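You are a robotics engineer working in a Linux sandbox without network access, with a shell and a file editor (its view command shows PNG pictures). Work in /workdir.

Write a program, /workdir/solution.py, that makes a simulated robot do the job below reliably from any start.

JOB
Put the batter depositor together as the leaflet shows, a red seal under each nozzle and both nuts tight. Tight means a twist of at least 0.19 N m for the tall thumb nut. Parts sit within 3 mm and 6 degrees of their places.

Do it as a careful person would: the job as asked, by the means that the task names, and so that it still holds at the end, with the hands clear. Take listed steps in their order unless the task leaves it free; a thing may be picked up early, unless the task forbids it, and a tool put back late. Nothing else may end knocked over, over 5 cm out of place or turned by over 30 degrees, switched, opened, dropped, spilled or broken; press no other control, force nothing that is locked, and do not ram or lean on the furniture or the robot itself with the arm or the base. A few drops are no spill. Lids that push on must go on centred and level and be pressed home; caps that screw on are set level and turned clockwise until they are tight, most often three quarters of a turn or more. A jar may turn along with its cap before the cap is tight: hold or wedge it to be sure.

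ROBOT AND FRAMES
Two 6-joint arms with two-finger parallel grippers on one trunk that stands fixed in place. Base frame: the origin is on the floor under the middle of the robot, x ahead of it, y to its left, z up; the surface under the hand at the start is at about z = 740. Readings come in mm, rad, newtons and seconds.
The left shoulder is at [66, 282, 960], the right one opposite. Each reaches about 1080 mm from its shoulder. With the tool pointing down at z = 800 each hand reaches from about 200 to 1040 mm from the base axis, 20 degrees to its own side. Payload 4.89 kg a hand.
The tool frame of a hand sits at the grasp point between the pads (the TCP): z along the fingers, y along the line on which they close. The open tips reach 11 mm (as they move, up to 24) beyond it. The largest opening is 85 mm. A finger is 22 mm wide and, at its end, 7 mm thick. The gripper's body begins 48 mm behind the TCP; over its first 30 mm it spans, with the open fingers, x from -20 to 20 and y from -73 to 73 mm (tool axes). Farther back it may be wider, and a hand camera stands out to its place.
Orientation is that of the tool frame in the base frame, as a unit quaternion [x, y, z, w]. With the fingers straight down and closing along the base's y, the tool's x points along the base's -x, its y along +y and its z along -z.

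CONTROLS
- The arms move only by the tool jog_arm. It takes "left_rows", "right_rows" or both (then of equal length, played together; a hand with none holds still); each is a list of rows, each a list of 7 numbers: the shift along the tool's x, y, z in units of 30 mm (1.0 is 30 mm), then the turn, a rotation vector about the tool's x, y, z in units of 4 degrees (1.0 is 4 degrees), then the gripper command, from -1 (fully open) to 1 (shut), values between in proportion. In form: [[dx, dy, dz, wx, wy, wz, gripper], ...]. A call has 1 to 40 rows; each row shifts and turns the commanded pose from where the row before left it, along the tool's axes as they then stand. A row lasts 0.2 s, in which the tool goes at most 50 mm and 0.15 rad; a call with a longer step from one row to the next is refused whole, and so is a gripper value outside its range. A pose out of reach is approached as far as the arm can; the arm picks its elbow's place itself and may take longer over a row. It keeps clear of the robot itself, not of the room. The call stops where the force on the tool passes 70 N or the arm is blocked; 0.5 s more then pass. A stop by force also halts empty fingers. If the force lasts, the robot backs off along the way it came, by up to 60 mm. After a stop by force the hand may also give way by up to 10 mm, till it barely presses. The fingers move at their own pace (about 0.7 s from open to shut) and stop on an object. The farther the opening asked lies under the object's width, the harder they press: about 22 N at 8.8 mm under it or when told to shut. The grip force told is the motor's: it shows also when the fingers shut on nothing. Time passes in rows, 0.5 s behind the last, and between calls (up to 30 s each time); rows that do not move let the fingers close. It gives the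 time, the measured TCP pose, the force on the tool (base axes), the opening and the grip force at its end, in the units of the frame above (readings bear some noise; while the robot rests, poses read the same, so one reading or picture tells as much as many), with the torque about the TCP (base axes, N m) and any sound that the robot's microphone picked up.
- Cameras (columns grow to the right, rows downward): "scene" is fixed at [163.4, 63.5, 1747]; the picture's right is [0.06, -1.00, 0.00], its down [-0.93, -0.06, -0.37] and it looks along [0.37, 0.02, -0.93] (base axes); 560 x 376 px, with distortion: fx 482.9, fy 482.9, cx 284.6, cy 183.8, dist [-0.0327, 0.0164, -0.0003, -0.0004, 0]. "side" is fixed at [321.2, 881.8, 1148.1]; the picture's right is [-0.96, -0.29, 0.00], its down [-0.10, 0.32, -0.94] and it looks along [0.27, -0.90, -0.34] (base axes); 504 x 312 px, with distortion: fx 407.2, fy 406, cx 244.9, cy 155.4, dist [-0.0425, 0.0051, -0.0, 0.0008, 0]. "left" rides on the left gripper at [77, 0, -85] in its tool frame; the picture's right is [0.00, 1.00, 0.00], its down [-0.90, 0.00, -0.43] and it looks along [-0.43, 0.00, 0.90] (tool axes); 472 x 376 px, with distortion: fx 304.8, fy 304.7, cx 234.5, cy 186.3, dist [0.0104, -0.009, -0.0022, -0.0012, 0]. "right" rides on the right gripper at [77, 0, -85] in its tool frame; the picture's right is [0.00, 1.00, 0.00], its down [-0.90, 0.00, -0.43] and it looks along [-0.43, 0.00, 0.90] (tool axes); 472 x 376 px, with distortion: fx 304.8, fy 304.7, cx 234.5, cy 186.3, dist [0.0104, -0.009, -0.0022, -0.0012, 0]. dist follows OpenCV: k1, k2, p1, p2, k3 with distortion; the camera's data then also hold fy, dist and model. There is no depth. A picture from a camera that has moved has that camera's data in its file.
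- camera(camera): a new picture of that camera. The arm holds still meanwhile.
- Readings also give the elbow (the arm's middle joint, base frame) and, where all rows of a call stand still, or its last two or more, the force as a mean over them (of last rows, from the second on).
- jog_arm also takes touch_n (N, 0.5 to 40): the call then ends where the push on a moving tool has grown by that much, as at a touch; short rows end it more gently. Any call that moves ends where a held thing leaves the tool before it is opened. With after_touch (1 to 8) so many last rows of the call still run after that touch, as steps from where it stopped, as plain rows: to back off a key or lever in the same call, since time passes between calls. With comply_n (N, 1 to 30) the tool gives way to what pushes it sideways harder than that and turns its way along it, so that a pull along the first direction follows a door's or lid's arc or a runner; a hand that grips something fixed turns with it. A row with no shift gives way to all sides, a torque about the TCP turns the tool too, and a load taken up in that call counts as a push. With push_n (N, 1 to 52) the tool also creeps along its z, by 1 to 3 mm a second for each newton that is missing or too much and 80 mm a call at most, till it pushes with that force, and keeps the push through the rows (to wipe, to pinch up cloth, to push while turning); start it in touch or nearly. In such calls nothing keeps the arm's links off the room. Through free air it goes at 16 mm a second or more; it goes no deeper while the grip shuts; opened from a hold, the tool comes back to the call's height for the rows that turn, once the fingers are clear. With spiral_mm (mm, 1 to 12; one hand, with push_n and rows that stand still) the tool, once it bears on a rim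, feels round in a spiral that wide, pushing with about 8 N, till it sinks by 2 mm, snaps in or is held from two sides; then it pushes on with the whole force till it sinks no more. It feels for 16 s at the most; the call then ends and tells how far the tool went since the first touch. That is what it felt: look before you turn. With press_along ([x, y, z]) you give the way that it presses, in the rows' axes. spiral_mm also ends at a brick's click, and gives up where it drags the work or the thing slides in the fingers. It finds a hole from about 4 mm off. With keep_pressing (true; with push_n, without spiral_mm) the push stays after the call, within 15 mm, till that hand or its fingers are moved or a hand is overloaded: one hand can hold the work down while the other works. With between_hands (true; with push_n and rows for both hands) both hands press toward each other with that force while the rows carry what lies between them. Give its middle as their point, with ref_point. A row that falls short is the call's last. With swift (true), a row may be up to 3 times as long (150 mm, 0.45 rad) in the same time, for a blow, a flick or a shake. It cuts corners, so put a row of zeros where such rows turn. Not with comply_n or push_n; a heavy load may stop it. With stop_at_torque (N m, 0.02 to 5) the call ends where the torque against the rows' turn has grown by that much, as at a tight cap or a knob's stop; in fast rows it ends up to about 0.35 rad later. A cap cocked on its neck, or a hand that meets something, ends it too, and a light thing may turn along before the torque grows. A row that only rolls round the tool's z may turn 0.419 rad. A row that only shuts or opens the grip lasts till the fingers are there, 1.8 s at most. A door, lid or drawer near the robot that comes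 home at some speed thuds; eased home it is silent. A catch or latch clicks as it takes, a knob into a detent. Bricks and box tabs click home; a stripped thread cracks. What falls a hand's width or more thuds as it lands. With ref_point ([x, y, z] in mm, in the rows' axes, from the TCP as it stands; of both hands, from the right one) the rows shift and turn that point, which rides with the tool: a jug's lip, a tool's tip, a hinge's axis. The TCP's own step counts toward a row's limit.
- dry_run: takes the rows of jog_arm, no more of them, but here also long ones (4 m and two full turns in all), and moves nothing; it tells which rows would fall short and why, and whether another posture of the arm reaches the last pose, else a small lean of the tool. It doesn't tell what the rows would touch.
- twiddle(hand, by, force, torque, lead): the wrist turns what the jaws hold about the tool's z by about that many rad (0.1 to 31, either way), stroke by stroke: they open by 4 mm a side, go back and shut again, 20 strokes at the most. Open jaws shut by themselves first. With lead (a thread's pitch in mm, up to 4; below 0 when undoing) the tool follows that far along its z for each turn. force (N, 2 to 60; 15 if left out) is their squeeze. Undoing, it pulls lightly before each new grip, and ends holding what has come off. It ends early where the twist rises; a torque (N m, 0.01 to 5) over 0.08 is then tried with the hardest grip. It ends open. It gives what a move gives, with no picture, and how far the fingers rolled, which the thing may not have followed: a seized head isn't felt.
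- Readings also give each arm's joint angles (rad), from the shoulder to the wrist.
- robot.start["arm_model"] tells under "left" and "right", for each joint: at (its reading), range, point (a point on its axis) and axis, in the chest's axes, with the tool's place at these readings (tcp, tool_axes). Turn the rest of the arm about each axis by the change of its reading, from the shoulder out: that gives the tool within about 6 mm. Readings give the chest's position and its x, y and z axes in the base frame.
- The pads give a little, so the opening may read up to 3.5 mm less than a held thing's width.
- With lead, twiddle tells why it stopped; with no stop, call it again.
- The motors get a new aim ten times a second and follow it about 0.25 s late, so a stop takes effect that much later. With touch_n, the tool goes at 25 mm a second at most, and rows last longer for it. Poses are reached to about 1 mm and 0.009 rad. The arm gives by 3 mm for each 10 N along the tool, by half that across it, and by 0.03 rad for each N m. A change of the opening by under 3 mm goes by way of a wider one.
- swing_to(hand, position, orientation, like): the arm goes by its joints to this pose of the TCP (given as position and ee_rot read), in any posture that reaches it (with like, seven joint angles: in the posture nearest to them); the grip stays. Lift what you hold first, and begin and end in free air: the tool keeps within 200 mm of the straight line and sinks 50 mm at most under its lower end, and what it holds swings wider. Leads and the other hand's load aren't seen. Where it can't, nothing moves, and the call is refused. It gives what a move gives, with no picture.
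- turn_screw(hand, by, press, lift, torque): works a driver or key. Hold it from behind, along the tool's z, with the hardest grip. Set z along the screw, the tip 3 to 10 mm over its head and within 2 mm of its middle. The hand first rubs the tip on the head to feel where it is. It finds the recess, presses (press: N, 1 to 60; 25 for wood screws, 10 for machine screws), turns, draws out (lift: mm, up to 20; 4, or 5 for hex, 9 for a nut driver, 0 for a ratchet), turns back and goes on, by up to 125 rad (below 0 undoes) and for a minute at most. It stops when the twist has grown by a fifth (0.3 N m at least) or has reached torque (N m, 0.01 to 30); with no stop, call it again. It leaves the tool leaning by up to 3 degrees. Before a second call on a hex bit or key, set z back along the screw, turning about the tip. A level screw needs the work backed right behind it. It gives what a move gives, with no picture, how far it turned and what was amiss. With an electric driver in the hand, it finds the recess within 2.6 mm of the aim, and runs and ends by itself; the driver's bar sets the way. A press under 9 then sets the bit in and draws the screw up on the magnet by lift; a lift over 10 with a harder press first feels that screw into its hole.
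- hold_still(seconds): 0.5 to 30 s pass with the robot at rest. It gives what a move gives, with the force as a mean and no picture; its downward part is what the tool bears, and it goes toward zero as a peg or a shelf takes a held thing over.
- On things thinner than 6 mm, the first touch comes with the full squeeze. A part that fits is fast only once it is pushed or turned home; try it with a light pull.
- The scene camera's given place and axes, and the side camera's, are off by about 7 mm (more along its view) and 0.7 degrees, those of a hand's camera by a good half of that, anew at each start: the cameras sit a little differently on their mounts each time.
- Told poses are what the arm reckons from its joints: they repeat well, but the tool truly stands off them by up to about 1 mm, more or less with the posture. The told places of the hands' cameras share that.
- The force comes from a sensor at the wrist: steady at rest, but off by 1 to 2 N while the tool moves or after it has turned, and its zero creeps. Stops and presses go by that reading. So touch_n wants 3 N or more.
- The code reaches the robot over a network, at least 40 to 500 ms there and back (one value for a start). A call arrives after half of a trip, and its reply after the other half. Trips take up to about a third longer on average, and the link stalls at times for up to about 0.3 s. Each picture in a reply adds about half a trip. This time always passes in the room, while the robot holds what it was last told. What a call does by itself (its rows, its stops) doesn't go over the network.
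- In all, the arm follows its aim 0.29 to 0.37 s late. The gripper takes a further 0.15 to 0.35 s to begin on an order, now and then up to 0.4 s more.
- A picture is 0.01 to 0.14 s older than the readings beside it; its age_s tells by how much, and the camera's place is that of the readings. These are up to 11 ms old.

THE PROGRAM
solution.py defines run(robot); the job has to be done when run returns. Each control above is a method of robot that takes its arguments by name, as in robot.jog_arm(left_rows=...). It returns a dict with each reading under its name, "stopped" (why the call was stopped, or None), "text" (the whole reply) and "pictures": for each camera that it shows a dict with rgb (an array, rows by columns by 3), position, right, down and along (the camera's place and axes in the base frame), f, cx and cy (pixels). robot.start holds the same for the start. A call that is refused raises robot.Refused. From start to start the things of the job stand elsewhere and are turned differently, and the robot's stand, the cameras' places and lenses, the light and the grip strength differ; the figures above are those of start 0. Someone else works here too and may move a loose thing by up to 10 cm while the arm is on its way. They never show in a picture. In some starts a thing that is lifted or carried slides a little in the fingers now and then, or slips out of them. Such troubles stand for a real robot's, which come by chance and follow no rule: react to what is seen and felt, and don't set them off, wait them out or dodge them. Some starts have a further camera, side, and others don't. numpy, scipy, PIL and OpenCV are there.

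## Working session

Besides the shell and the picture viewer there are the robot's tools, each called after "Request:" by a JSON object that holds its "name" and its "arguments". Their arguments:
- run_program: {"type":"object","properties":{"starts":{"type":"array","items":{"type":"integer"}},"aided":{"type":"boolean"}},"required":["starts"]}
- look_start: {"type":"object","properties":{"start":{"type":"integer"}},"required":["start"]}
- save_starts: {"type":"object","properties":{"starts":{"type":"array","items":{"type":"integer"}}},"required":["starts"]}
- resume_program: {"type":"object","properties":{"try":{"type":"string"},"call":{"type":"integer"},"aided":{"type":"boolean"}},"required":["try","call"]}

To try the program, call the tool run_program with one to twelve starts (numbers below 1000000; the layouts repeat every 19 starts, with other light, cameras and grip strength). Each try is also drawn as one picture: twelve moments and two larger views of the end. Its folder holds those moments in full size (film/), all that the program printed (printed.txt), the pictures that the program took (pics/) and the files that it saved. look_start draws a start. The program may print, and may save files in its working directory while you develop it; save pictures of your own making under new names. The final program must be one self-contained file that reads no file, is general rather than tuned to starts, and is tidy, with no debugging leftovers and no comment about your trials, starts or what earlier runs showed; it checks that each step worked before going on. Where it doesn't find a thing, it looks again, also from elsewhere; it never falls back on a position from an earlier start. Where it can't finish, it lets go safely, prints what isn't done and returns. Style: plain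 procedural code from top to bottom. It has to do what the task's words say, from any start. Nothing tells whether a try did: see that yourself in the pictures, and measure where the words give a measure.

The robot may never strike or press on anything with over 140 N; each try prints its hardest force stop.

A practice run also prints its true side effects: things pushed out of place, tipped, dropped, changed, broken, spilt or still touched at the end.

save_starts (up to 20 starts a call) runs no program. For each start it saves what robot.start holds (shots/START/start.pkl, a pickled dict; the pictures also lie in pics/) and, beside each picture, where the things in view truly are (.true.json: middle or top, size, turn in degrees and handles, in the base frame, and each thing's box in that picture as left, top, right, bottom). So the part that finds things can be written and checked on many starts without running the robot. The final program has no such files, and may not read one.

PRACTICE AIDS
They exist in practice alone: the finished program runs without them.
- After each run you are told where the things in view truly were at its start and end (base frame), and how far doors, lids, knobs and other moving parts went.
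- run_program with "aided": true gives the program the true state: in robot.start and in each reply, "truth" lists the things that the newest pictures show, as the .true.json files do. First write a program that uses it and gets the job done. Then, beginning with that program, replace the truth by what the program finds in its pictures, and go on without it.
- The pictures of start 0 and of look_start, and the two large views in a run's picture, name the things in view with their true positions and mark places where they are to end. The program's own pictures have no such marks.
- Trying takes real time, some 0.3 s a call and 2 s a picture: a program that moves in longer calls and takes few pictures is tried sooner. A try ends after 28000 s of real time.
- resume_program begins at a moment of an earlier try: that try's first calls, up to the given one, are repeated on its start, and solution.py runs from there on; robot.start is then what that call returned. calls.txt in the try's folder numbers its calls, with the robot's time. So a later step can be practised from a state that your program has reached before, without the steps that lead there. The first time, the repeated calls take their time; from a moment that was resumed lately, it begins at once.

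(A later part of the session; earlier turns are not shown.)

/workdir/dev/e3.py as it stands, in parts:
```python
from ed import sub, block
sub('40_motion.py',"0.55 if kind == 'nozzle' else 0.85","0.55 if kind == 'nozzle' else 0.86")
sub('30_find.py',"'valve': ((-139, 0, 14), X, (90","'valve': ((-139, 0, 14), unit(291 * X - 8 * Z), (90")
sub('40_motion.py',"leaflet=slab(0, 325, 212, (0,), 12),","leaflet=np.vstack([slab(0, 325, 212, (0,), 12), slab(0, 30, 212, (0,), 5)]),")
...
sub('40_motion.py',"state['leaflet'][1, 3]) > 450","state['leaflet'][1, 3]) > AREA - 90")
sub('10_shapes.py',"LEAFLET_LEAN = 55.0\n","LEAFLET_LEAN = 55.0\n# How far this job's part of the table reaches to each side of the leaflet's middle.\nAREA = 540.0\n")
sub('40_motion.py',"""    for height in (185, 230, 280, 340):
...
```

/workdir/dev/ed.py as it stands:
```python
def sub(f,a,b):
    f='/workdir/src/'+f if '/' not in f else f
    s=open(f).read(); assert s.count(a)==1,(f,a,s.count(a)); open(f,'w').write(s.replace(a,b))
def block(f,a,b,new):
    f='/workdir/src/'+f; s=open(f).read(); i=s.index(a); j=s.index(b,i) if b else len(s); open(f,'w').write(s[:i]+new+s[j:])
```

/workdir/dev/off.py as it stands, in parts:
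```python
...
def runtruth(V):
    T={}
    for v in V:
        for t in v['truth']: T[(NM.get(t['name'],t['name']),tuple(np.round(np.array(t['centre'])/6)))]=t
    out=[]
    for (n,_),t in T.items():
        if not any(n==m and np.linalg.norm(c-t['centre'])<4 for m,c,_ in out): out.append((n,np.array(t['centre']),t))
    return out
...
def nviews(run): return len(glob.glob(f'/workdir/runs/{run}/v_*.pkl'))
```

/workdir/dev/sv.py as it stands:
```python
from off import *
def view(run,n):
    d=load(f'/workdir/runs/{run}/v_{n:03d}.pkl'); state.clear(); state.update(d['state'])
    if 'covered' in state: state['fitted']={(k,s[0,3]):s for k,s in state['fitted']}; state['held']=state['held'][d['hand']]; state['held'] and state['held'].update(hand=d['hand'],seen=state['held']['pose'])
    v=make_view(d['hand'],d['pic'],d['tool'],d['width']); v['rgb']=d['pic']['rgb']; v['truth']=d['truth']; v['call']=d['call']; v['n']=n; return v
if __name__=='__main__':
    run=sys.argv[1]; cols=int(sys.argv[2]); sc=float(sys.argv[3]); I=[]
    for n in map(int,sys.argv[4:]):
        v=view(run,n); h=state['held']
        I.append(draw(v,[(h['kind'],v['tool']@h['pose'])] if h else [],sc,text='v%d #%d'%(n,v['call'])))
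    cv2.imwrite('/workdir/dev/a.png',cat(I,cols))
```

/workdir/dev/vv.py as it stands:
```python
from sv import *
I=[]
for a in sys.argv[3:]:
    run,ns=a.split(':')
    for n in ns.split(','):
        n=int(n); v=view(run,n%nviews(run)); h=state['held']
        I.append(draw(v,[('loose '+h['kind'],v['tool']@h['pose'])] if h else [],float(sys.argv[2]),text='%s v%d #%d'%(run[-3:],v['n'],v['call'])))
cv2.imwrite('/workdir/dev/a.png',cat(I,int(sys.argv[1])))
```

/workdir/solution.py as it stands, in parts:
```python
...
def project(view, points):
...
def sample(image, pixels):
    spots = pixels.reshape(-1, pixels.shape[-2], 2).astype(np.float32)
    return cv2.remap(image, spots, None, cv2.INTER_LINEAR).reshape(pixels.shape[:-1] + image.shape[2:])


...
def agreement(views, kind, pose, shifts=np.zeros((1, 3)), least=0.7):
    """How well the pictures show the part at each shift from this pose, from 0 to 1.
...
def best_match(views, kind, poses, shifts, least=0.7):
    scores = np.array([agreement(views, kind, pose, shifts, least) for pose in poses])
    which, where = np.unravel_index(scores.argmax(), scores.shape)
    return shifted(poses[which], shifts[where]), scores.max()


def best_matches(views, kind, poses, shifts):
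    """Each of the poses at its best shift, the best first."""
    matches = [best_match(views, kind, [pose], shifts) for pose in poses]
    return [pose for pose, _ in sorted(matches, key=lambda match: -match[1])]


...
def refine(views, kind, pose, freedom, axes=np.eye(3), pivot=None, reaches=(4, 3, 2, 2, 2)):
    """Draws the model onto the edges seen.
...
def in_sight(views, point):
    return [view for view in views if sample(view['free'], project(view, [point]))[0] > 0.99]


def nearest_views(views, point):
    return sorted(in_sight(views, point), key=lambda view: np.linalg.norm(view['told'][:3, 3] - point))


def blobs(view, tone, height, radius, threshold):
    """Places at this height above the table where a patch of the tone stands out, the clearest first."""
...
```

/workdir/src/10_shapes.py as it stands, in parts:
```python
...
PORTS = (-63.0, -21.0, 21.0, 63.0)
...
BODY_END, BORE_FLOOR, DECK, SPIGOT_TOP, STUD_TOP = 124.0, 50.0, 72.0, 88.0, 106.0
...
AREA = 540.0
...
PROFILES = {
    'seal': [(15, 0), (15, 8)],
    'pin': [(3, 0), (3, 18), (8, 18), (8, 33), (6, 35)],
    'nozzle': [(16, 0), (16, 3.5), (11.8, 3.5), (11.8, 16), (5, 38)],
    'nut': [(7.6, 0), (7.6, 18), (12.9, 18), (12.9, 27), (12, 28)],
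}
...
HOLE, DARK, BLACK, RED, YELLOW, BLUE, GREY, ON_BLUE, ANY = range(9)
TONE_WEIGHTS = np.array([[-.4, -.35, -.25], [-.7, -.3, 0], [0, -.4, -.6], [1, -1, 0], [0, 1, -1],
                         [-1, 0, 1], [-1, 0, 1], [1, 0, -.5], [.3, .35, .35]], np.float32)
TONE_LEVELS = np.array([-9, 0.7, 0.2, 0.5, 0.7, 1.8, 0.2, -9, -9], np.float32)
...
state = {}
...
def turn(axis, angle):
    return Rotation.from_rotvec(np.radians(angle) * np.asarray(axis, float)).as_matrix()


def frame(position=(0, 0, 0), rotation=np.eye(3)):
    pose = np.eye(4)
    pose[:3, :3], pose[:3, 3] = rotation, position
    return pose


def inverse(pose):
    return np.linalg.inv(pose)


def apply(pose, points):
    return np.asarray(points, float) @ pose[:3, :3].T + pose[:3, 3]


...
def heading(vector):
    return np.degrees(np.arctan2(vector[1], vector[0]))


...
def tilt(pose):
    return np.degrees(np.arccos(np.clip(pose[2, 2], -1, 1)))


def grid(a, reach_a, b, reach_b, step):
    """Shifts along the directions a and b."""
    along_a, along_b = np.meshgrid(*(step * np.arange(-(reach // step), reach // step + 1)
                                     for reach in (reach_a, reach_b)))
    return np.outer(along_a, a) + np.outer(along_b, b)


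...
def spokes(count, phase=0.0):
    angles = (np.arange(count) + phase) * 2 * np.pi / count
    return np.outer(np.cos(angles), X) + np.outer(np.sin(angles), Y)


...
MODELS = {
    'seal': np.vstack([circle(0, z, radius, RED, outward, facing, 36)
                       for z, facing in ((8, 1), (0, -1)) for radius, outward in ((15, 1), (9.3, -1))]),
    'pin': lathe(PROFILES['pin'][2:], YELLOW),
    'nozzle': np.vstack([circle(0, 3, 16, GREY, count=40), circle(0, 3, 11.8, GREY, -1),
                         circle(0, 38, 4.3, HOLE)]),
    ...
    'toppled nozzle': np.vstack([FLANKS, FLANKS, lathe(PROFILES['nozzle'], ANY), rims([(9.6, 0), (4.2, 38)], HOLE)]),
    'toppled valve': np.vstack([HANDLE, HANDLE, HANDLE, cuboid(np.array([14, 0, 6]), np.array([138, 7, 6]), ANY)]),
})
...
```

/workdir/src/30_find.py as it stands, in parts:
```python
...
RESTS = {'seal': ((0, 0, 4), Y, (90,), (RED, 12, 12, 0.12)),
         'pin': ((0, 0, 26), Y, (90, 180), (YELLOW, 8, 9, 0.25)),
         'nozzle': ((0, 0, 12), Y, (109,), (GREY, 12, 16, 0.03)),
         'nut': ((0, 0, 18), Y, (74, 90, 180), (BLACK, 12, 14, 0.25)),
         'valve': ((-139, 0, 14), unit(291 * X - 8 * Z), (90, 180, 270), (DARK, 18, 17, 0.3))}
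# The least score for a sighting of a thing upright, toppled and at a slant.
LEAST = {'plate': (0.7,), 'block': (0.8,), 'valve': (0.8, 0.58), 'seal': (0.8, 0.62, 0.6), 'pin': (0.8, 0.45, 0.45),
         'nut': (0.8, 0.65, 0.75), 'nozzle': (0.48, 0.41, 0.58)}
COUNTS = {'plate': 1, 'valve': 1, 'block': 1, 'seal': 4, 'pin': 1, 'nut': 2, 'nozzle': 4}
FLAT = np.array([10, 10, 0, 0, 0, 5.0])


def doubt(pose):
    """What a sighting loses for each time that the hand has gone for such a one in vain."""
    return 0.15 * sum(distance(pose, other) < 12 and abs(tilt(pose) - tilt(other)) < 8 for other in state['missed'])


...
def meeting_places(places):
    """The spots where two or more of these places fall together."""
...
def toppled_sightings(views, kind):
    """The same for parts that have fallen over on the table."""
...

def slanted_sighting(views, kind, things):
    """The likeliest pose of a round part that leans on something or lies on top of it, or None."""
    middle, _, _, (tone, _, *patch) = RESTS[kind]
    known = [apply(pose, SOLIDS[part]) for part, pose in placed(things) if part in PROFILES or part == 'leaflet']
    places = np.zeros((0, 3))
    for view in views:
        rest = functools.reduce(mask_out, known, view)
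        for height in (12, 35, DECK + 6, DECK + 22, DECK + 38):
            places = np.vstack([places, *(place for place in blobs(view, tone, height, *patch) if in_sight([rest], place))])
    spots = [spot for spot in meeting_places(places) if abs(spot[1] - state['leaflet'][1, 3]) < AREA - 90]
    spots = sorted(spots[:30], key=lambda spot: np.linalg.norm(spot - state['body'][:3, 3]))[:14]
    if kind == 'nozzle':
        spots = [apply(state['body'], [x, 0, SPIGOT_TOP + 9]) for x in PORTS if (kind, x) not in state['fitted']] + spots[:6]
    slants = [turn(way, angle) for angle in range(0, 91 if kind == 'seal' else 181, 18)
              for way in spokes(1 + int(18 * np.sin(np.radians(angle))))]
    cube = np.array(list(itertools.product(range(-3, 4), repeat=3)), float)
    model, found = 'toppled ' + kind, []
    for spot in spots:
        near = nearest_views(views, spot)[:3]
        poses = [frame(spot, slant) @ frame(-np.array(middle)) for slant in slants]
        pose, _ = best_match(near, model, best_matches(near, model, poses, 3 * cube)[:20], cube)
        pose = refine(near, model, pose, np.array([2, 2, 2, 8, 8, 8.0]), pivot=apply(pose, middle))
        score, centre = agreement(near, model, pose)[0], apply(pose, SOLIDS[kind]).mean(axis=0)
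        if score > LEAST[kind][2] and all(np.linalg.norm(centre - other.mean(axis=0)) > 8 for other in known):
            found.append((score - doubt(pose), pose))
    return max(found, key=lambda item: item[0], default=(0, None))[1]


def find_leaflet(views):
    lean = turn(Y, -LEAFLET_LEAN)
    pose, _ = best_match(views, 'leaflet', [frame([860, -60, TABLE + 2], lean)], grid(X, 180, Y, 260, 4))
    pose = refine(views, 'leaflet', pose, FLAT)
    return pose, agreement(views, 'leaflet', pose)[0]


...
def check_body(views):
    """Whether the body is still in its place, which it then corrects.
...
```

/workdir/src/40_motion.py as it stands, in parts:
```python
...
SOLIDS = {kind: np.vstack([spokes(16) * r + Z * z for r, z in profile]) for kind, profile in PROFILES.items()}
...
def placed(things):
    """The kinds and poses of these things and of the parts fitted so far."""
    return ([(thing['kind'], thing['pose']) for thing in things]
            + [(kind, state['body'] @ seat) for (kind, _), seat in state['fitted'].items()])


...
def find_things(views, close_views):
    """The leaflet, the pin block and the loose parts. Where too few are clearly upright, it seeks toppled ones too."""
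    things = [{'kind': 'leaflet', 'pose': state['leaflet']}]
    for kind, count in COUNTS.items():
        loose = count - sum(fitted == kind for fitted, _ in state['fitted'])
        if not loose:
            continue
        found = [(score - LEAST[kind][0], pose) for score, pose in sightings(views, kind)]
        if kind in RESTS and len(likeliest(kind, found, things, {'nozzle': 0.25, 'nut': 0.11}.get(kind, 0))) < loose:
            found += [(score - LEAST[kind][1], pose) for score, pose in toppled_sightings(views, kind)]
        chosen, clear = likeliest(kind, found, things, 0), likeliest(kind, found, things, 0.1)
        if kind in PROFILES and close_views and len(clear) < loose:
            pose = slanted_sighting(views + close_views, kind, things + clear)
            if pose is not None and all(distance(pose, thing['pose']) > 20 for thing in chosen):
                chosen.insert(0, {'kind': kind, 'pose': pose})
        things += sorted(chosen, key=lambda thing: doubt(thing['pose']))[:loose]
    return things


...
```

Request:
{"name": "run_program", "arguments": {"starts": [57,75,76,77,78,79,80,81], "aided": true}}

```text
start 57: the program ran to its end; ended at 1259 s after 559 calls; force stops 0; side effects: none; picture: runs/024_start57/film.png
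truly, at the start (base frame, mm): depositor body middle [602.0, 84.0, 793.0], turned -88.0 degrees; slide valve middle [425.0, -184.0, 754.0], turned -173.0 degrees; stop pin middle [718.0, 134.0, 757.0], turned -59.0 degrees; red seal middle [527.0, 345.0, 744.0], turned 88.0 degrees; steel nozzle middle [729.0, 80.0, 759.0], turned -15.0 degrees; red seal middle [396.0, 181.0, 744.0], turned 67.0 degrees; steel nozzle middle [632.0, -159.0, 759.0], turned -46.0 degrees; red seal middle [616.0, 329.0, 744.0], turned -127.0 degrees; steel nozzle middle [723.0, -182.0, 759.0], turned -170.0 degrees; red seal middle [712.0, 362.0, 744.0], turned 131.0 degrees; steel nozzle middle [749.0, -280.0, 759.0], turned -36.0 degrees; clamp plate middle [501.0, 189.0, 744.0], turned -89.0 degrees; tall thumb nut middle [734.0, -40.0, 754.0], turned 89.0 degrees; tall thumb nut middle [712.0, 20.0, 754.0], turned 71.0 degrees; pin block middle [730.0, 245.0, 751.0], turned -90.0 degrees; leaflet middle [879.0, 0.0, 873.0], turned -90.0 degrees
truly, at the end (base frame, mm): depositor body middle [602.0, 84.0, 793.0], turned -88.0 degrees; slide valve middle [602.0, 83.0, 804.0], turned -88.0 degrees; stop pin middle [597.0, 221.0, 801.0], turned -87.0 degrees; red seal middle [602.0, 105.0, 816.0], turned 91.0 degrees; steel nozzle middle [605.0, 20.0, 839.0], turned 17.0 degrees; red seal middle [600.0, 147.0, 816.0], turned 41.0 degrees; steel nozzle middle [600.0, 147.0, 839.0], turned -13.0 degrees; red seal middle [603.0, 63.0, 816.0], turned -100.0 degrees; steel nozzle middle [602.0, 105.0, 839.0], turned -137.0 degrees; red seal middle [605.0, 21.0, 816.0], turned 104.0 degrees; steel nozzle middle [604.0, 63.0, 839.0], turned -4.0 degrees; clamp plate middle [553.0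, 78.0, 760.0], turned -90.0 degrees; tall thumb nut middle [734.0, -40.0, 754.0], turned 89.0 degrees; tall thumb nut middle [712.0, 20.0, 754.0], turned 71.0 degrees; grinding cone middle [525.0, -510.0, 751.0], turned -90.0 degrees; flour drawer middle [542.0, -606.0, 760.0], turned -84.0 degrees
Trouble: test drop.
The seal has slipped out of the fingers.
Trouble: test drop.
The plate has slipped out of the fingers.
Trouble: no loose plate is in sight.
Trouble: no loose plate is in sight.
Trouble: no loose plate is in sight.
Trouble: no loose plate is in sight.
Trouble: no loose plate is in sight.
Trouble: no loose plate is in sight.
Trouble: no loose plate is in sight.
Trouble: no loose plate is in sight.
Not done: plate at +0 mm, nut at -110 mm, nut at +110 mm, run down at +110 mm, tight at -110 mm, tight at +110 mm.

start 75: the program ran to its end; ended at 1082 s after 367 calls; force stops 0; side effects: none; picture: runs/024_start75/film.png
truly, at the start (base frame, mm): depositor body middle [607.0, -64.0, 793.0], turned -93.0 degrees; slide valve middle [428.0, -422.0, 754.0], turned 37.0 degrees; stop pin middle [728.0, -128.0, 757.0], turned 141.0 degrees; red seal middle [652.0, 150.0, 744.0], turned -117.0 degrees; steel nozzle middle [722.0, 8.0, 759.0], turned 147.0 degrees; red seal middle [377.0, -16.0, 744.0], turned 106.0 degrees; steel nozzle middle [588.0, -234.0, 759.0], turned 18.0 degrees; red seal middle [410.0, 52.0, 744.0], turned -57.0 degrees; steel nozzle middle [431.0, -134.0, 759.0], turned -108.0 degrees; red seal middle [408.0, 180.0, 744.0], turned -34.0 degrees; steel nozzle middle [500.0, -183.0, 759.0], turned 98.0 degrees; clamp plate middle [495.0, 30.0, 744.0], turned -90.0 degrees; tall thumb nut middle [693.0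, -351.0, 754.0], turned -105.0 degrees; tall thumb nut middle [559.0, -290.0, 754.0], turned -83.0 degrees; leaflet middle [879.0, -150.0, 873.0], turned -90.0 degrees; pin block middle [730.0, 95.0, 751.0], turned -90.0 degrees
truly, at the end (base frame, mm): depositor body middle [607.0, -64.0, 793.0], turned -93.0 degrees; slide valve middle [611.0, -245.0, 781.0], turned -61.0 degrees; stop pin middle [728.0, -128.0, 757.0], turned 141.0 degrees; red seal middle [652.0, 150.0, 744.0], turned -117.0 degrees; steel nozzle middle [722.0, 8.0, 759.0], turned 147.0 degrees; red seal middle [377.0, -16.0, 744.0], turned 106.0 degrees; steel nozzle middle [588.0, -234.0, 759.0], turned 18.0 degrees; red seal middle [410.0, 52.0, 744.0], turned -57.0 degrees; steel nozzle middle [431.0, -134.0, 759.0], turned -108.0 degrees; red seal middle [408.0, 180.0, 744.0], turned -34.0 degrees; steel nozzle middle [500.0, -183.0, 759.0], turned 98.0 degrees; clamp plate middle [495.0, 30.0, 744.0], turned -90.0 degrees; tall thumb nut middle [704.0, -339.0, 754.0], turned -87.0 degrees; tall thumb nut middle [559.0, -290.0, 754.0], turned -83.0 degrees; grinding cone middle [525.0, -660.0, 751.0], turned -90.0 degrees; vanilla ganache disc middle [635.0, 492.0, 748.0], turned -90.0 degrees
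Trouble: test drop.
The valve has slipped out of the fingers.
Trouble: no loose valve is in sight.
Trouble: the valve is not where it was.
Trouble: no loose valve is in sight.
Trouble: no loose valve is in sight.
Trouble: the valve is not where it was.
Trouble: the valve is not where it was.
Trouble: no loose valve is in sight.
Not done: valve at +0 mm, pin at +137 mm, seal at -63 mm, seal at -21 mm, seal at +21 mm, seal at +63 mm, nozzle at +63 mm, nozzle at +21 mm, nozzle at -21 mm, nozzle at -63 mm, plate at +0 mm, nut at -110 mm, nut at +110 mm, run down at +110 mm, tight at -110 mm, tight at +110 mm.

start 76: the program ran to its end; ended at 1580 s after 591 calls; force stops 0; side effects: none; picture: runs/024_start76/film.png
truly, at the start (base frame, mm): depositor body middle [602.0, 84.0, 793.0], turned -88.0 degrees; slide valve middle [425.0, -184.0, 754.0], turned -173.0 degrees; stop pin middle [718.0, 134.0, 757.0], turned -59.0 degrees; red seal middle [527.0, 345.0, 744.0], turned 88.0 degrees; steel nozzle middle [729.0, 80.0, 759.0], turned -15.0 degrees; red seal middle [396.0, 181.0, 744.0], turned 67.0 degrees; steel nozzle middle [632.0, -159.0, 759.0], turned -46.0 degrees; red seal middle [616.0, 329.0, 744.0], turned -127.0 degrees; steel nozzle middle [723.0, -182.0, 759.0], turned -170.0 degrees; red seal middle [712.0, 362.0, 744.0], turned 131.0 degrees; steel nozzle middle [749.0, -280.0, 759.0], turned -36.0 degrees; clamp plate middle [501.0, 189.0, 744.0], turned -89.0 degrees; tall thumb nut middle [734.0, -40.0, 754.0], turned 89.0 degrees; tall thumb nut middle [712.0, 20.0, 754.0], turned 71.0 degrees; pin block middle [730.0, 245.0, 751.0], turned -90.0 degrees; vanilla ganache disc middle [635.0, 642.0, 748.0], turned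 -90.0 degrees
truly, at the end (base frame, mm): depositor body middle [602.0, 84.0, 793.0], turned -88.0 degrees; slide valve middle [602.0, 83.0, 804.0], turned -88.0 degrees; stop pin middle [596.0, 221.0, 801.0], turned -87.0 degrees; red seal middle [602.0, 105.0, 816.0], turned 91.0 degrees; steel nozzle middle [711.0, 48.0, 759.0], turned -158.0 degrees; red seal middle [599.0, 147.0, 816.0], turned 40.0 degrees; steel nozzle middle [602.0, 104.0, 839.0], turned -13.0 degrees; red seal middle [605.0, 21.0, 816.0], turned -155.0 degrees; steel nozzle middle [600.0, 146.0, 839.0], turned -137.0 degrees; red seal middle [604.0, 63.0, 816.0], turned 120.0 degrees; steel nozzle middle [604.0, 63.0, 839.0], turned -4.0 degrees; clamp plate middle [501.0, 189.0, 744.0], turned -89.0 degrees; tall thumb nut middle [734.0, -40.0, 754.0], turned 89.0 degrees; tall thumb nut middle [712.0, 20.0, 754.0], turned 71.0 degrees; grinding cone middle [525.0, -510.0, 751.0], turned -90.0 degrees; flour drawer middle [542.0, -606.0, 760.0], turned -84.0 degrees
Trouble: test drop.
The valve has slipped out of the fingers.
Trouble: the fingers missed the seal.
Trouble: test drop.
The nozzle has slipped out of the fingers.
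Trouble: no loose nozzle is in sight.
Trouble: no loose nozzle is in sight.
Trouble: the nozzle is not where it was.
Trouble: no loose nozzle is in sight.
Trouble: no loose nozzle is in sight.
Trouble: the nozzle is not where it was.
Trouble: no loose nozzle is in sight.
Trouble: no loose nozzle is in sight.
Not done: nozzle at -63 mm, plate at +0 mm, nut at -110 mm, nut at +110 mm, run down at +110 mm, tight at -110 mm, tight at +110 mm.

start 77: the program ran to its end; ended at 920 s after 367 calls; force stops 0; side effects: none; picture: runs/024_start77/film.png
truly, at the start (base frame, mm): depositor body middle [607.0, 24.0, 793.0], turned 93.0 degrees; slide valve middle [495.0, -136.0, 754.0], turned -90.0 degrees; stop pin middle [732.0, -76.0, 757.0], turned 151.0 degrees; red seal middle [709.0, 51.0, 744.0], turned -1.0 degrees; steel nozzle middle [444.0, -121.0, 759.0], turned -145.0 degrees; red seal middle [623.0, 256.0, 744.0], turned -47.0 degrees; steel nozzle middle [404.0, -197.0, 759.0], turned 23.0 degrees; red seal middle [818.0, 299.0, 744.0], turned 155.0 degrees; steel nozzle middle [643.0, -193.0, 759.0], turned -39.0 degrees; red seal middle [496.0, 254.0, 744.0], turned 14.0 degrees; steel nozzle middle [632.0, -329.0, 759.0], turned -90.0 degrees; clamp plate middle [373.0, 99.0, 744.0], turned -172.0 degrees; tall thumb nut middle [701.0, -14.0, 754.0], turned -9.0 degrees; tall thumb nut middle [649.0, -283.0, 754.0], turned 7.0 degrees; pin block middle [730.0, 245.0, 751.0], turned -90.0 degrees; bronze bush middle [695.0, -485.0, 760.0], turned -90.0 degrees
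truly, at the end (base frame, mm): depositor body middle [607.0, 24.0, 793.0], turned 92.0 degrees; slide valve middle [607.0, 23.0, 804.0], turned -87.0 degrees; stop pin middle [601.0, 161.0, 801.0], turned -164.0 degrees; red seal middle [604.0, 87.0, 816.0], turned -43.0 degrees; steel nozzle middle [607.0, 3.0, 839.0], turned -112.0 degrees; red seal middle [606.0, 45.0, 816.0], turned -73.0 degrees; steel nozzle middle [606.0, 45.0, 839.0], turned 55.0 degrees; red seal middle [608.0, 3.0, 816.0], turned 128.0 degrees; steel nozzle middle [610.0, -39.0, 839.0], turned -22.0 degrees; red seal middle [609.0, -39.0, 816.0], turned 30.0 degrees; steel nozzle middle [604.0, 87.0, 839.0], turned -58.0 degrees; clamp plate middle [606.0, 23.0, 828.0], turned 93.0 degrees; tall thumb nut middle [602.0, 134.0, 852.0], turned -67.0 degrees; tall thumb nut middle [611.0, -86.0, 852.0], turned 40.0 degrees; grinding cone middle [525.0, -510.0, 751.0], turned -90.0 degrees; flour drawer middle [542.0, -606.0, 760.0], turned -84.0 degrees
Trouble: test drop.
The pin has slipped out of the fingers.
Trouble: test drop.
The seal has slipped out of the fingers.
Trouble: test drop.
The plate has slipped out of the fingers.
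The depositor is put together and both nuts are tight.

start 78: the program ran to its end; ended at 1130 s after 403 calls; force stops 0; side effects: none; picture: runs/024_start78/film.png
truly, at the start (base frame, mm): depositor body middle [780.0, 61.0, 793.0], turned -81.0 degrees; slide valve middle [789.0, -293.0, 754.0], turned -114.0 degrees; stop pin middle [749.0, 320.0, 757.0], turned 83.0 degrees; red seal middle [878.0, 328.0, 744.0], turned 106.0 degrees; steel nozzle middle [650.0, 138.0, 759.0], turned 19.0 degrees; red seal middle [638.0, 26.0, 744.0], turned 148.0 degrees; steel nozzle middle [637.0, -325.0, 759.0], turned 130.0 degrees; red seal middle [756.0, 245.0, 744.0], turned 46.0 degrees; steel nozzle middle [524.0, -127.0, 759.0], turned 61.0 degrees; red seal middle [685.0, 254.0, 744.0], turned 70.0 degrees; steel nozzle middle [638.0, -216.0, 759.0], turned 161.0 degrees; clamp plate middle [451.0, 149.0, 744.0], turned -25.0 degrees; tall thumb nut middle [623.0, -143.0, 754.0], turned 22.0 degrees; tall thumb nut middle [543.0, -227.0, 754.0], turned 19.0 degrees; grinding cone middle [625.0, -510.0, 751.0], turned -90.0 degrees
truly, at the end (base frame, mm): depositor body middle [779.0, 61.0, 793.0], turned -81.0 degrees; slide valve middle [779.0, 60.0, 804.0], turned -81.0 degrees; stop pin middle [758.0, 196.0, 801.0], turned 59.0 degrees; red seal middle [782.0, 40.0, 816.0], turned 84.0 degrees; steel nozzle middle [769.0, 123.0, 839.0], turned -2.0 degrees; red seal middle [776.0, 81.0, 816.0], turned -175.0 degrees; steel nozzle middle [782.0, 40.0, 839.0], turned 172.0 degrees; red seal middle [770.0, 123.0, 816.0], turned 56.0 degrees; steel nozzle middle [789.0, -2.0, 839.0], turned 100.0 degrees; red seal middle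 [789.0, -2.0, 816.0], turned 52.0 degrees; steel nozzle middle [776.0, 81.0, 839.0], turned -160.0 degrees; clamp plate middle [779.0, 60.0, 828.0], turned -81.0 degrees; tall thumb nut middle [762.0, 169.0, 852.0], turned -15.0 degrees; tall thumb nut middle [796.0, -48.0, 852.0], turned 57.0 degrees; grinding cone middle [625.0, -510.0, 751.0], turned -90.0 degrees; flour drawer middle [642.0, -606.0, 760.0], turned -84.0 degrees
Trouble: test drop.
The pin has slipped out of the fingers.
Trouble: the fingers missed the seal.
Trouble: test drop.
Trouble: test drop.
The nut has slipped out of the fingers.
Trouble: no loose nut is in sight.
The depositor is put together and both nuts are tight.

start 79: the program ran to its end; ended at 1409 s after 614 calls; force stops 0; side effects: none; picture: runs/024_start79/film.png
truly, at the start (base frame, mm): depositor body middle [665.0, 0.0, 793.0], turned -90.0 degrees; slide valve middle [460.0, -284.0, 754.0], turned -39.0 degrees; stop pin middle [688.0, 208.0, 757.0], turned 161.0 degrees; red seal middle [777.0, 105.0, 744.0], turned 29.0 degrees; steel nozzle middle [486.0, -29.0, 759.0], turned -106.0 degrees; red seal middle [779.0, -1.0, 744.0], turned -160.0 degrees; steel nozzle middle [775.0, -213.0, 759.0], turned 78.0 degrees; red seal middle [833.0, 285.0, 744.0], turned 15.0 degrees; steel nozzle middle [966.0, -302.0, 759.0], turned -66.0 degrees; red seal middle [550.0, 46.0, 744.0], turned -141.0 degrees; steel nozzle middle [656.0, -222.0, 759.0], turned -120.0 degrees; clamp plate middle [469.0, 152.0, 744.0], turned -16.0 degrees; tall thumb nut middle [855.0, -275.0, 754.0], turned 34.0 degrees; tall thumb nut middle [876.0, -329.0, 754.0], turned 165.0 degrees; grinding cone middle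 [575.0, -560.0, 751.0], turned -90.0 degrees; grinding ring middle [655.0, -550.0, 755.0], turned -90.0 degrees
truly, at the end (base frame, mm): depositor body middle [665.0, 0.0, 793.0], turned -90.0 degrees; slide valve middle [665.0, -1.0, 804.0], turned -90.0 degrees; stop pin middle [665.0, 137.0, 801.0], turned -34.0 degrees; red seal middle [665.0, -21.0, 816.0], turned 10.0 degrees; steel nozzle middle [665.0, -21.0, 839.0], turned -87.0 degrees; red seal middle [665.0, 63.0, 816.0], turned -131.0 degrees; steel nozzle middle [665.0, 21.0, 839.0], turned 108.0 degrees; red seal middle [665.0, -63.0, 816.0], turned -15.0 degrees; steel nozzle middle [665.0, -63.0, 839.0], turned -36.0 degrees; red seal middle [665.0, 21.0, 816.0], turned -169.0 degrees; steel nozzle middle [665.0, 63.0, 839.0], turned -91.0 degrees; clamp plate middle [612.0, -1.0, 756.0], turned -90.0 degrees; tall thumb nut middle [855.0, -275.0, 754.0], turned 34.0 degrees; tall thumb nut middle [876.0, -329.0, 754.0], turned 165.0 degrees; grinding cone middle [575.0, -560.0, 751.0], turned -90.0 degrees; flour drawer middle [592.0, -656.0, 760.0], turned -84.0 degrees
Trouble: test drop.
The seal has slipped out of the fingers.
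Trouble: test drop.
The nozzle has slipped out of the fingers.
Trouble: the nozzle is not where it was.
Trouble: test drop.
The plate has slipped out of the fingers.
Trouble: no loose plate is in sight.
Trouble: no loose plate is in sight.
Trouble: no loose plate is in sight.
Trouble: no loose plate is in sight.
Trouble: no loose plate is in sight.
Trouble: no loose plate is in sight.
Trouble: no loose plate is in sight.
Trouble: no loose plate is in sight.
Not done: plate at +0 mm, nut at -110 mm, nut at +110 mm, run down at +110 mm, tight at -110 mm, tight at +110 mm.

start 80: the program ran to its end; ended at 784 s after 340 calls; force stops 0; side effects: none; picture: runs/024_start80/film.png
truly, at the start (base frame, mm): depositor body middle [621.0, -33.0, 793.0], turned -94.0 degrees; slide valve middle [393.0, -172.0, 754.0], turned 33.0 degrees; stop pin middle [858.0, 182.0, 757.0], turned 48.0 degrees; red seal middle [722.0, 88.0, 744.0], turned -86.0 degrees; steel nozzle middle [461.0, -374.0, 759.0], turned -3.0 degrees; red seal middle [512.0, 166.0, 744.0], turned -2.0 degrees; steel nozzle middle [640.0, -213.0, 759.0], turned -178.0 degrees; red seal middle [707.0, 281.0, 744.0], turned -116.0 degrees; steel nozzle middle [711.0, -433.0, 759.0], turned -125.0 degrees; red seal middle [597.0, 196.0, 744.0], turned -14.0 degrees; steel nozzle middle [580.0, -233.0, 759.0], turned 72.0 degrees; clamp plate middle [374.0, 90.0, 744.0], turned -65.0 degrees; tall thumb nut middle [495.0, -314.0, 754.0], turned -13.0 degrees; tall thumb nut middle [678.0, -269.0, 754.0], turned -102.0 degrees; pin block middle [730.0, 145.0, 751.0], turned -90.0 degrees; bronze bush middle [695.0, -585.0, 760.0], turned -90.0 degrees
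truly, at the end (base frame, mm): depositor body middle [621.0, -33.0, 793.0], turned -94.0 degrees; slide valve middle [621.0, -33.0, 804.0], turned -94.0 degrees; stop pin middle [630.0, 105.0, 801.0], turned 33.0 degrees; red seal middle [625.0, 31.0, 816.0], turned -59.0 degrees; steel nozzle middle [619.0, -54.0, 839.0], turned 23.0 degrees; red seal middle [619.0, -53.0, 816.0], turned -35.0 degrees; steel nozzle middle [616.0, -96.0, 839.0], turned 148.0 degrees; red seal middle [622.0, -12.0, 816.0], turned -149.0 degrees; steel nozzle middle [622.0, -12.0, 839.0], turned -99.0 degrees; red seal middle [616.0, -95.0, 816.0], turned -72.0 degrees; steel nozzle middle [625.0, 30.0, 839.0], turned 98.0 degrees; clamp plate middle [621.0, -32.0, 828.0], turned -94.0 degrees; tall thumb nut middle [628.0, 77.0, 852.0], turned 12.0 degrees; tall thumb nut middle [613.0, -142.0, 852.0], turned -77.0 degrees; grinding cone middle [525.0, -610.0, 751.0], turned -90.0 degrees; grinding ring middle [605.0, -600.0, 755.0], turned -90.0 degrees
Trouble: test drop.
The pin has slipped out of the fingers.
Trouble: test drop.
The seal has slipped out of the fingers.
Trouble: the left arm stopped: stopped in row 3 (left hand): the held thing left the tool; the commanded pose is now the measured one.
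Trouble: test drop.
The plate has slipped out of the fingers.
The depositor is put together and both nuts are tight.

start 81: the program ran to its end; ended at 1308 s after 593 calls; force stops 0; side effects: none; picture: runs/024_start81/film.png
truly, at the start (base frame, mm): depositor body middle [750.0, -25.0, 793.0], turned -92.0 degrees; slide valve middle [593.0, -229.0, 754.0], turned -172.0 degrees; stop pin middle [826.0, 274.0, 757.0], turned 75.0 degrees; red seal middle [755.0, 162.0, 744.0], turned -89.0 degrees; steel nozzle middle [993.0, -307.0, 759.0], turned -31.0 degrees; red seal middle [866.0, 341.0, 744.0], turned 40.0 degrees; steel nozzle middle [937.0, -386.0, 759.0], turned -35.0 degrees; red seal middle [787.0, 231.0, 744.0], turned 179.0 degrees; steel nozzle middle [874.0, 49.0, 759.0], turned -159.0 degrees; red seal middle [709.0, 349.0, 744.0], turned -30.0 degrees; steel nozzle middle [867.0, -46.0, 759.0], turned 165.0 degrees; clamp plate middle [530.0, 71.0, 744.0], turned -130.0 degrees; tall thumb nut middle [631.0, -300.0, 754.0], turned 157.0 degrees; tall thumb nut middle [797.0, -193.0, 754.0], turned -98.0 degrees; grinding cone middle [675.0, -560.0, 751.0], turned -90.0 degrees; grinding ring middle [755.0, -550.0, 755.0], turned -90.0 degrees
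truly, at the end (base frame, mm): depositor body middle [750.0, -25.0, 793.0], turned -92.0 degrees; slide valve middle [751.0, -26.0, 804.0], turned -91.0 degrees; stop pin middle [754.0, 112.0, 801.0], turned 43.0 degrees; red seal middle [752.0, 38.0, 816.0], turned -102.0 degrees; steel nozzle middle [748.0, -88.0, 839.0], turned -2.0 degrees; red seal middle [751.0, -4.0, 816.0], turned 13.0 degrees; steel nozzle middle [753.0, 38.0, 839.0], turned -8.0 degrees; red seal middle [750.0, -46.0, 816.0], turned 133.0 degrees; steel nozzle middle [751.0, -4.0, 839.0], turned 169.0 degrees; red seal middle [749.0, -88.0, 816.0], turned -63.0 degrees; steel nozzle middle [749.0, -46.0, 839.0], turned -167.0 degrees; clamp plate middle [748.0, -26.0, 846.0], turned -92.0 degrees; tall thumb nut middle [631.0, -300.0, 754.0], turned 157.0 degrees; tall thumb nut middle [797.0, -193.0, 754.0], turned -98.0 degrees; grinding cone middle [675.0, -560.0, 751.0], turned -90.0 degrees
Trouble: the fingers missed the seal.
Trouble: test drop.
The seal has slipped out of the fingers.
Trouble: test drop.
The plate has slipped out of the fingers.
Trouble: no loose plate is in sight.
Trouble: no loose plate is in sight.
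Trouble: no loose plate is in sight.
Trouble: no loose plate is in sight.
Trouble: no loose plate is in sight.
Trouble: no loose plate is in sight.
Trouble: no loose plate is in sight.
Trouble: no loose plate is in sight.
Not done: plate at +0 mm, nut at -110 mm, nut at +110 mm, run down at +110 mm, tight at -110 mm, tight at +110 mm.
```

```bash
cd /workdir/dev; for r in 57 79 81; do grep "TRUTH clamp" ../runs/024_start$r/log.txt | tail -1; done; grep "TRUTH slide" ../runs/024_start75/log.txt | tail -1;  grep "TRUTH steel" ../runs/024_start76/log.txt | grep "711"; python3 vv.py 4 1 024_start57:-1,-2 024_start79:-1,-2 024_start81:-1,-2 024_start75:-1,-2 024_start76:-1,-2,-3
```

```text
  #263 TRUTH clamp plate [553.0, 78.0, 760.0] -90.00 tilt 45
  #319 TRUTH clamp plate [612.0, -1.0, 756.0] -90.00 tilt 42
  #298 TRUTH clamp plate [748.0, -26.0, 846.0] -92.00 tilt 25
  #296 TRUTH slide valve [611.0, -245.0, 781.0] -61.00 tilt 94
  #285 TRUTH steel nozzle [711.0, 48.0, 759.0] -158.00 tilt 180
```

View /workdir/dev/a.png

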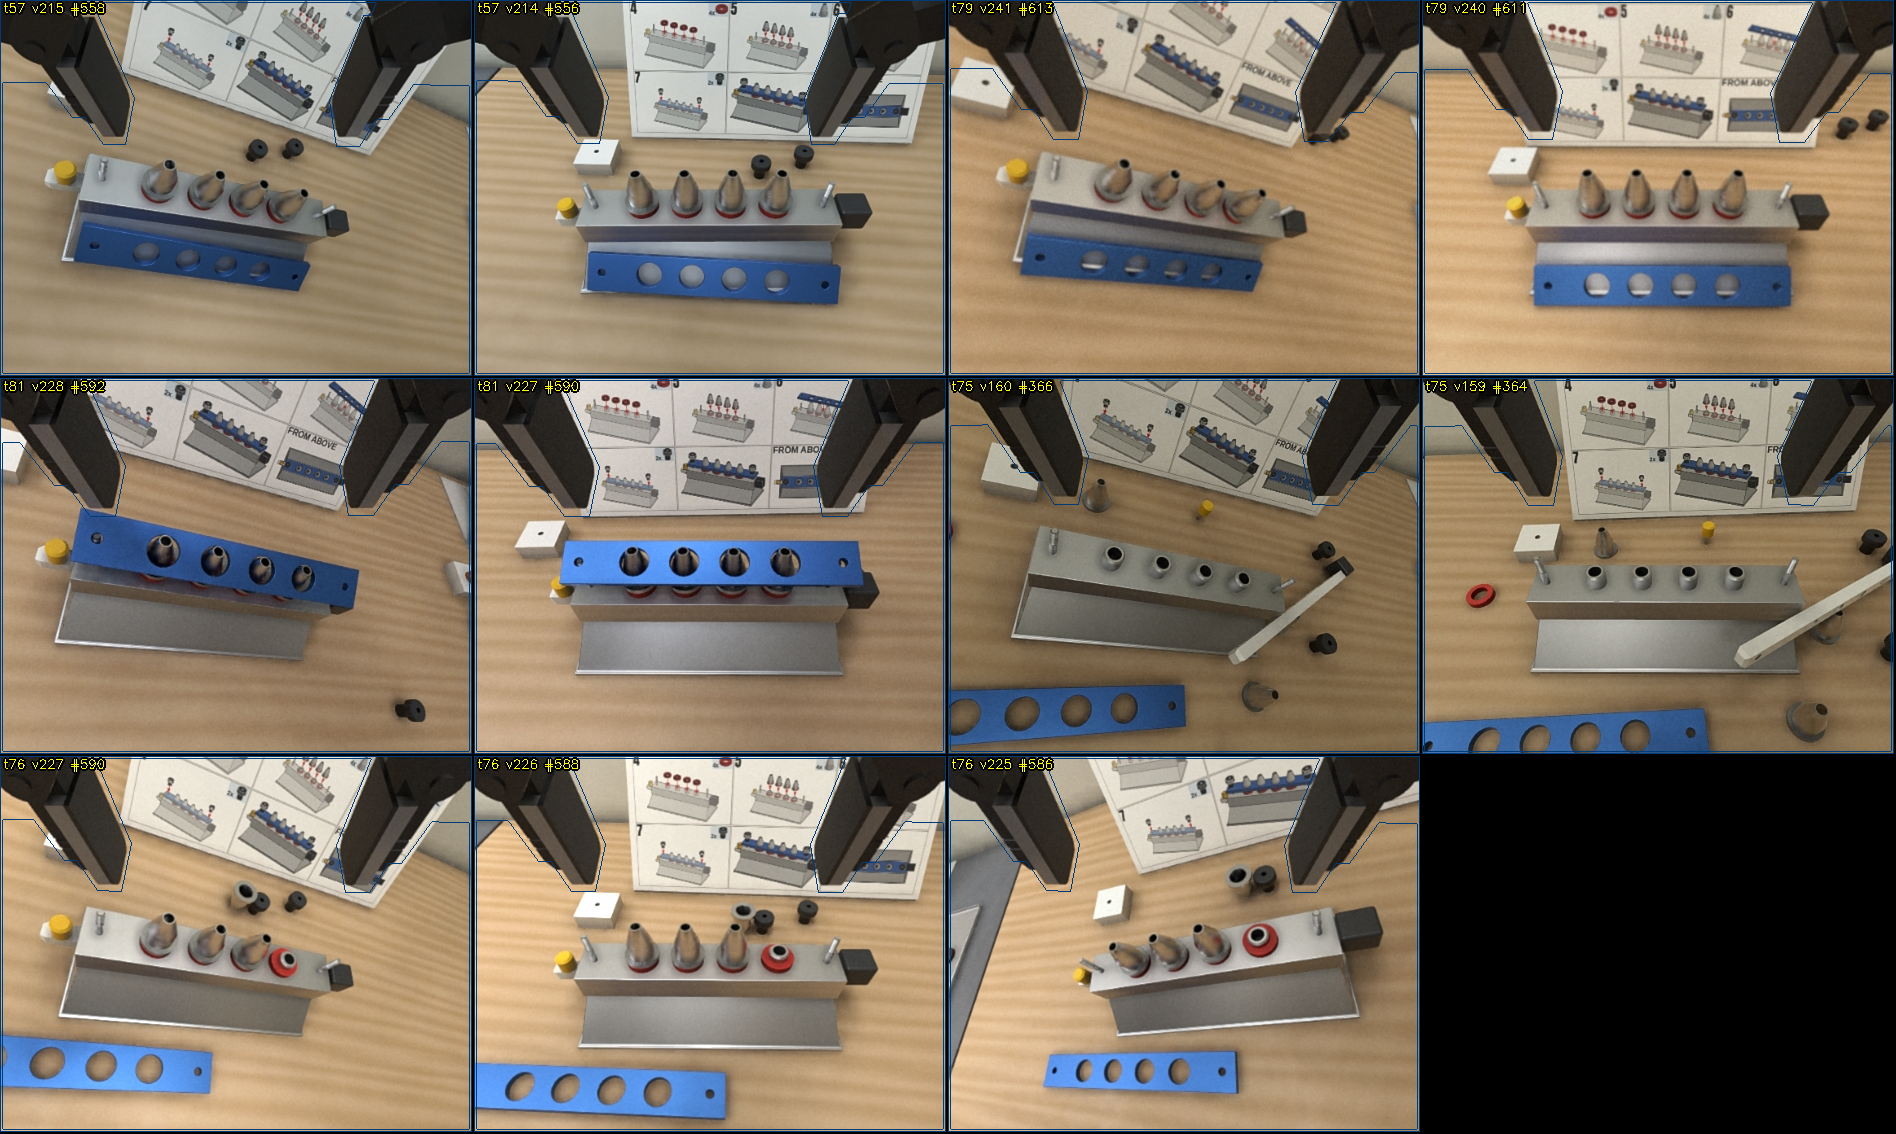

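```bash
cd /workdir && rm -rf src_v4 && cp -r src src_v4 && cd dev && python3 - <<'EOF'
from ed import *
sub('30_find.py',"Y, (109,), (GREY, 12, 16, 0.03))","Y, (109, 180), (GREY, 12, 16, 0.03))")
sub('30_find.py',"""LEAST = {'plate': (0.7,), 'block': (0.8,), 'valve': (0.8, 0.58), 'seal': (0.8, 0.62, 0.6), 'pin': (0.8, 0.45, 0.45),
         'nut': (0.8, 0.65, 0.75), 'nozzle': (0.48, 0.41, 0.58)}""","""LEAST = {'plate': (0.7, 0.5, 0.55), 'block': (0.8,), 'valve': (0.8, 0.58, 0.58), 'seal': (0.8, 0.62, 0.6),
         'pin': (0.8, 0.45, 0.45), 'nut': (0.8, 0.65, 0.75), 'nozzle': (0.48, 0.41, 0.58)}""")
sub('30_find.py',"FLAT = np.array([10, 10, 0, 0, 0, 5.0])\n","FLAT, FREE = np.array([10, 10, 0, 0, 0, 5.0]), np.array([2, 2, 2, 8, 8, 8.0])\nCUBE = np.array(list(itertools.product(range(-3, 4), repeat=3)), float)\n")
block('30_find.py','def slanted_sighting','def find_leaflet','''def patch_spots(views, kind, known):
    """The spots, on the table or above it, at which the pictures agree on a patch that no known thing accounts for."""
    tone, _, *patch = RESTS[kind][3]
    places = np.zeros((0, 3))
    for view in views:
        rest = functools.reduce(mask_out, known, view)
        for height in (12, 35, DECK + 6, DECK + 22, DECK + 38):
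            places = np.vstack([places, *(place for place in blobs(view, tone, height, *patch) if in_sight([rest], place))])
    return [spot for spot in meeting_places(places) if abs(spot[1] - state['leaflet'][1, 3]) < AREA - 90][:30]


def slanted_rounds(views, kind, known):
    """Rough poses of a round part at any slant, in groups that share a spot. Spots near the body come first."""
    spots = sorted(patch_spots(views, kind, known), key=lambda spot: np.linalg.norm(spot - state['body'][:3, 3]))[:14]
    if kind == 'nozzle':
        spots = [apply(state['body'], [x, 0, SPIGOT_TOP + 9]) for x in PORTS if (kind, x) not in state['fitted']] + spots[:6]
    slants = [turn(way, angle) for angle in range(0, 91 if kind == 'seal' else 181, 18)
              for way in spokes(1 + int(18 * np.sin(np.radians(angle))))]
    return [[frame(spot, slant) @ frame(-np.array(RESTS[kind][0])) for slant in slants] for spot in spots]


def slanted_valves(views, kind, known):
    """The same for a valve with its handle on the table and its bar propped up."""
    middle, groups = np.array(RESTS[kind][0]), []
    for _, pose in sorted(toppled_sightings(views, kind), key=lambda item: -item[0])[:1]:
        slants = itertools.product(range(0, 360, 4), range(0, 25, 4), (0, 90, 180, 270))
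        groups.append([frame(apply(pose, middle), turn(Z, yaw) @ turn(Y, -rise) @ turn(X, roll)) @ frame(-middle)
                       for yaw, rise, roll in slants])
    return groups


def slanted_plates(views, kind, known):
    """The same for the plate. It lies along the places that look blue from nearly all sides."""
    middle = state['leaflet'][:3, 3] - 150 * X
    places = np.array([middle + height * Z + grid(X, 350, Y, AREA - 90, 5) for height in range(0, 135, 5)])
    seen, blue = 0, 0
    for view in views:
        pixels = project(view, places)
        free = sample(view['free'], pixels) > 0.99
        seen, blue = seen + free, blue + free * (sample(view['hue'] @ TONE_WEIGHTS[BLUE], pixels) > TONE_LEVELS[BLUE])
    cloud = places[(blue > 2) & (blue > 0.7 * seen)]
    on_leaflet = apply(inverse(state['leaflet']), cloud)
    cloud = cloud[(on_leaflet[:, 2] > 40) | (np.abs(on_leaflet[:, 1]) > 230)]
    if len(cloud) < 30:
        return []
    along = np.linalg.svd(cloud - cloud.mean(axis=0), full_matrices=False)[2][0]
    centre = cloud.mean(axis=0) + along * np.percentile((cloud - cloud.mean(axis=0)) @ along, (2, 98)).mean()
    return [[frame(centre, turn(Z, heading(along) + yaw) @ turn(Y, rise - np.degrees(np.arcsin(along[2]))) @ turn(X, roll))
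             @ frame(-4 * Z) for yaw, rise, roll in itertools.product((-2, 0, 2), (-6, -3, 0, 3, 6), range(-70, 71, 10))]]


def slanted_sighting(views, kind, things):
    """The likeliest pose of a part that leans on something or lies on top of it, or None."""
    known = [apply(pose, SOLIDS[part]) for part, pose in placed(things) if part in PROFILES or part == 'leaflet']
    model, found = 'toppled ' + kind, []
    for poses in {'plate': slanted_plates, 'valve': slanted_valves}.get(kind, slanted_rounds)(views, kind, known):
        near = nearest_views(views, np.mean([apply(pose, SOLIDS[kind].mean(axis=0)) for pose in poses], axis=0))[:3]
        pose, _ = best_match(near, model, best_matches(near, model, poses, CUBE[::9] if kind == 'valve' else 3 * CUBE)[:20], CUBE)
        centre = apply(pose, SOLIDS[kind].mean(axis=0))
        pose = refine(near, model, pose, FREE, pivot=centre)
        score = agreement(near, model, pose)[0]
        if score > LEAST[kind][2] and all(np.linalg.norm(centre - other.mean(axis=0)) > 8 for other in known):
            found.append((score - doubt(pose), pose))
    return max(found, key=lambda item: item[0], default=(0, None))[1]


''')
sub('10_shapes.py',"""    'toppled valve': np.vstack""","""    'toppled plate': MODELS['plate'],
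    'toppled valve': np.vstack""")
sub('40_motion.py',"if kind in PROFILES and close_views and len(clear) < loose:","if kind != 'block' and close_views and len(clear) < loose:")
EOF
./build.sh; cat > t24.py <<'EOF'
from sv import *
import solution
CZ={'seal':(0,0,4),'pin':(0,0,17.5),'nozzle':(0,0,19),'nut':(0,0,14),'plate':(0,0,4),'valve':(-1,0,14),'block':(0,0,11)}
for a in sys.argv[1:]:
    run,n,kind=a.split(':'); n=int(n)%nviews(run); k=1 if kind=='valve' else 0
    V=[view(run,n+j-k) for j in range(-12,0)]; C=[view(run,n+j) for j in range(3)]; check_body(C); T=runtruth(V+C)
    t0=time.time(); state['missed']=[]; LEAST[kind]=(*LEAST[kind][:2],0)
    p=slanted_sighting(V+C,kind,[{'kind':'leaflet','pose':state['leaflet']}])
    if p is None: print(a,None); continue
    c=apply(p,CZ[kind]); print(a,'t%.0f'%(time.time()-t0),np.round(c),round(heading(p[:3,0])),round(tilt(p)),'score %.2f'%agreement(nearest_views(V+C,c)[:3],'toppled '+kind,p)[0],[(q,t['yaw'],t['tilt']) for n_,q,t in T if n_==kind and t['tilt']>1],flush=True)
EOF
python3 t24.py 024_start57:-3:plate 024_start79:-3:plate 024_start81:-3:plate 024_start79:-18:plate 024_start81:-18:plate 018_start30:-3:plate > o1 & python3 t24.py 024_start75:-3:valve > o2; wait; cat o1 o2
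```

```text
024_start57:-3:plate t12 [555.  78. 760.] 90 43 score 0.87 [(array([553.,  78., 760.]), -90.0, 45)]
024_start79:-3:plate t11 [613.  -1. 755.] -90 40 score 0.87 [(array([612.,  -1., 756.]), -90.0, 42)]
024_start81:-3:plate t8 [750. -26. 841.] 89 21 score 0.81 [(array([748., -26., 846.]), -92.0, 25)]
024_start79:-18:plate t8 [613.  -1. 755.] 90 40 score 0.87 [(array([612.,  -1., 756.]), -90.0, 42)]
024_start81:-18:plate t8 [752. -25. 837.] 90 20 score 0.67 [(array([748., -26., 846.]), -92.0, 25)]
018_start30:-3:plate t8 [740. -74. 746.] -75 9 score 0.99 [(array([739., -74., 747.]), -75.0, 172)]
024_start75:-3:valve t125 [ 610. -245.  781.] 119 92 score 0.71 [(array([ 611., -245.,  781.]), -61.0, 94)]
```

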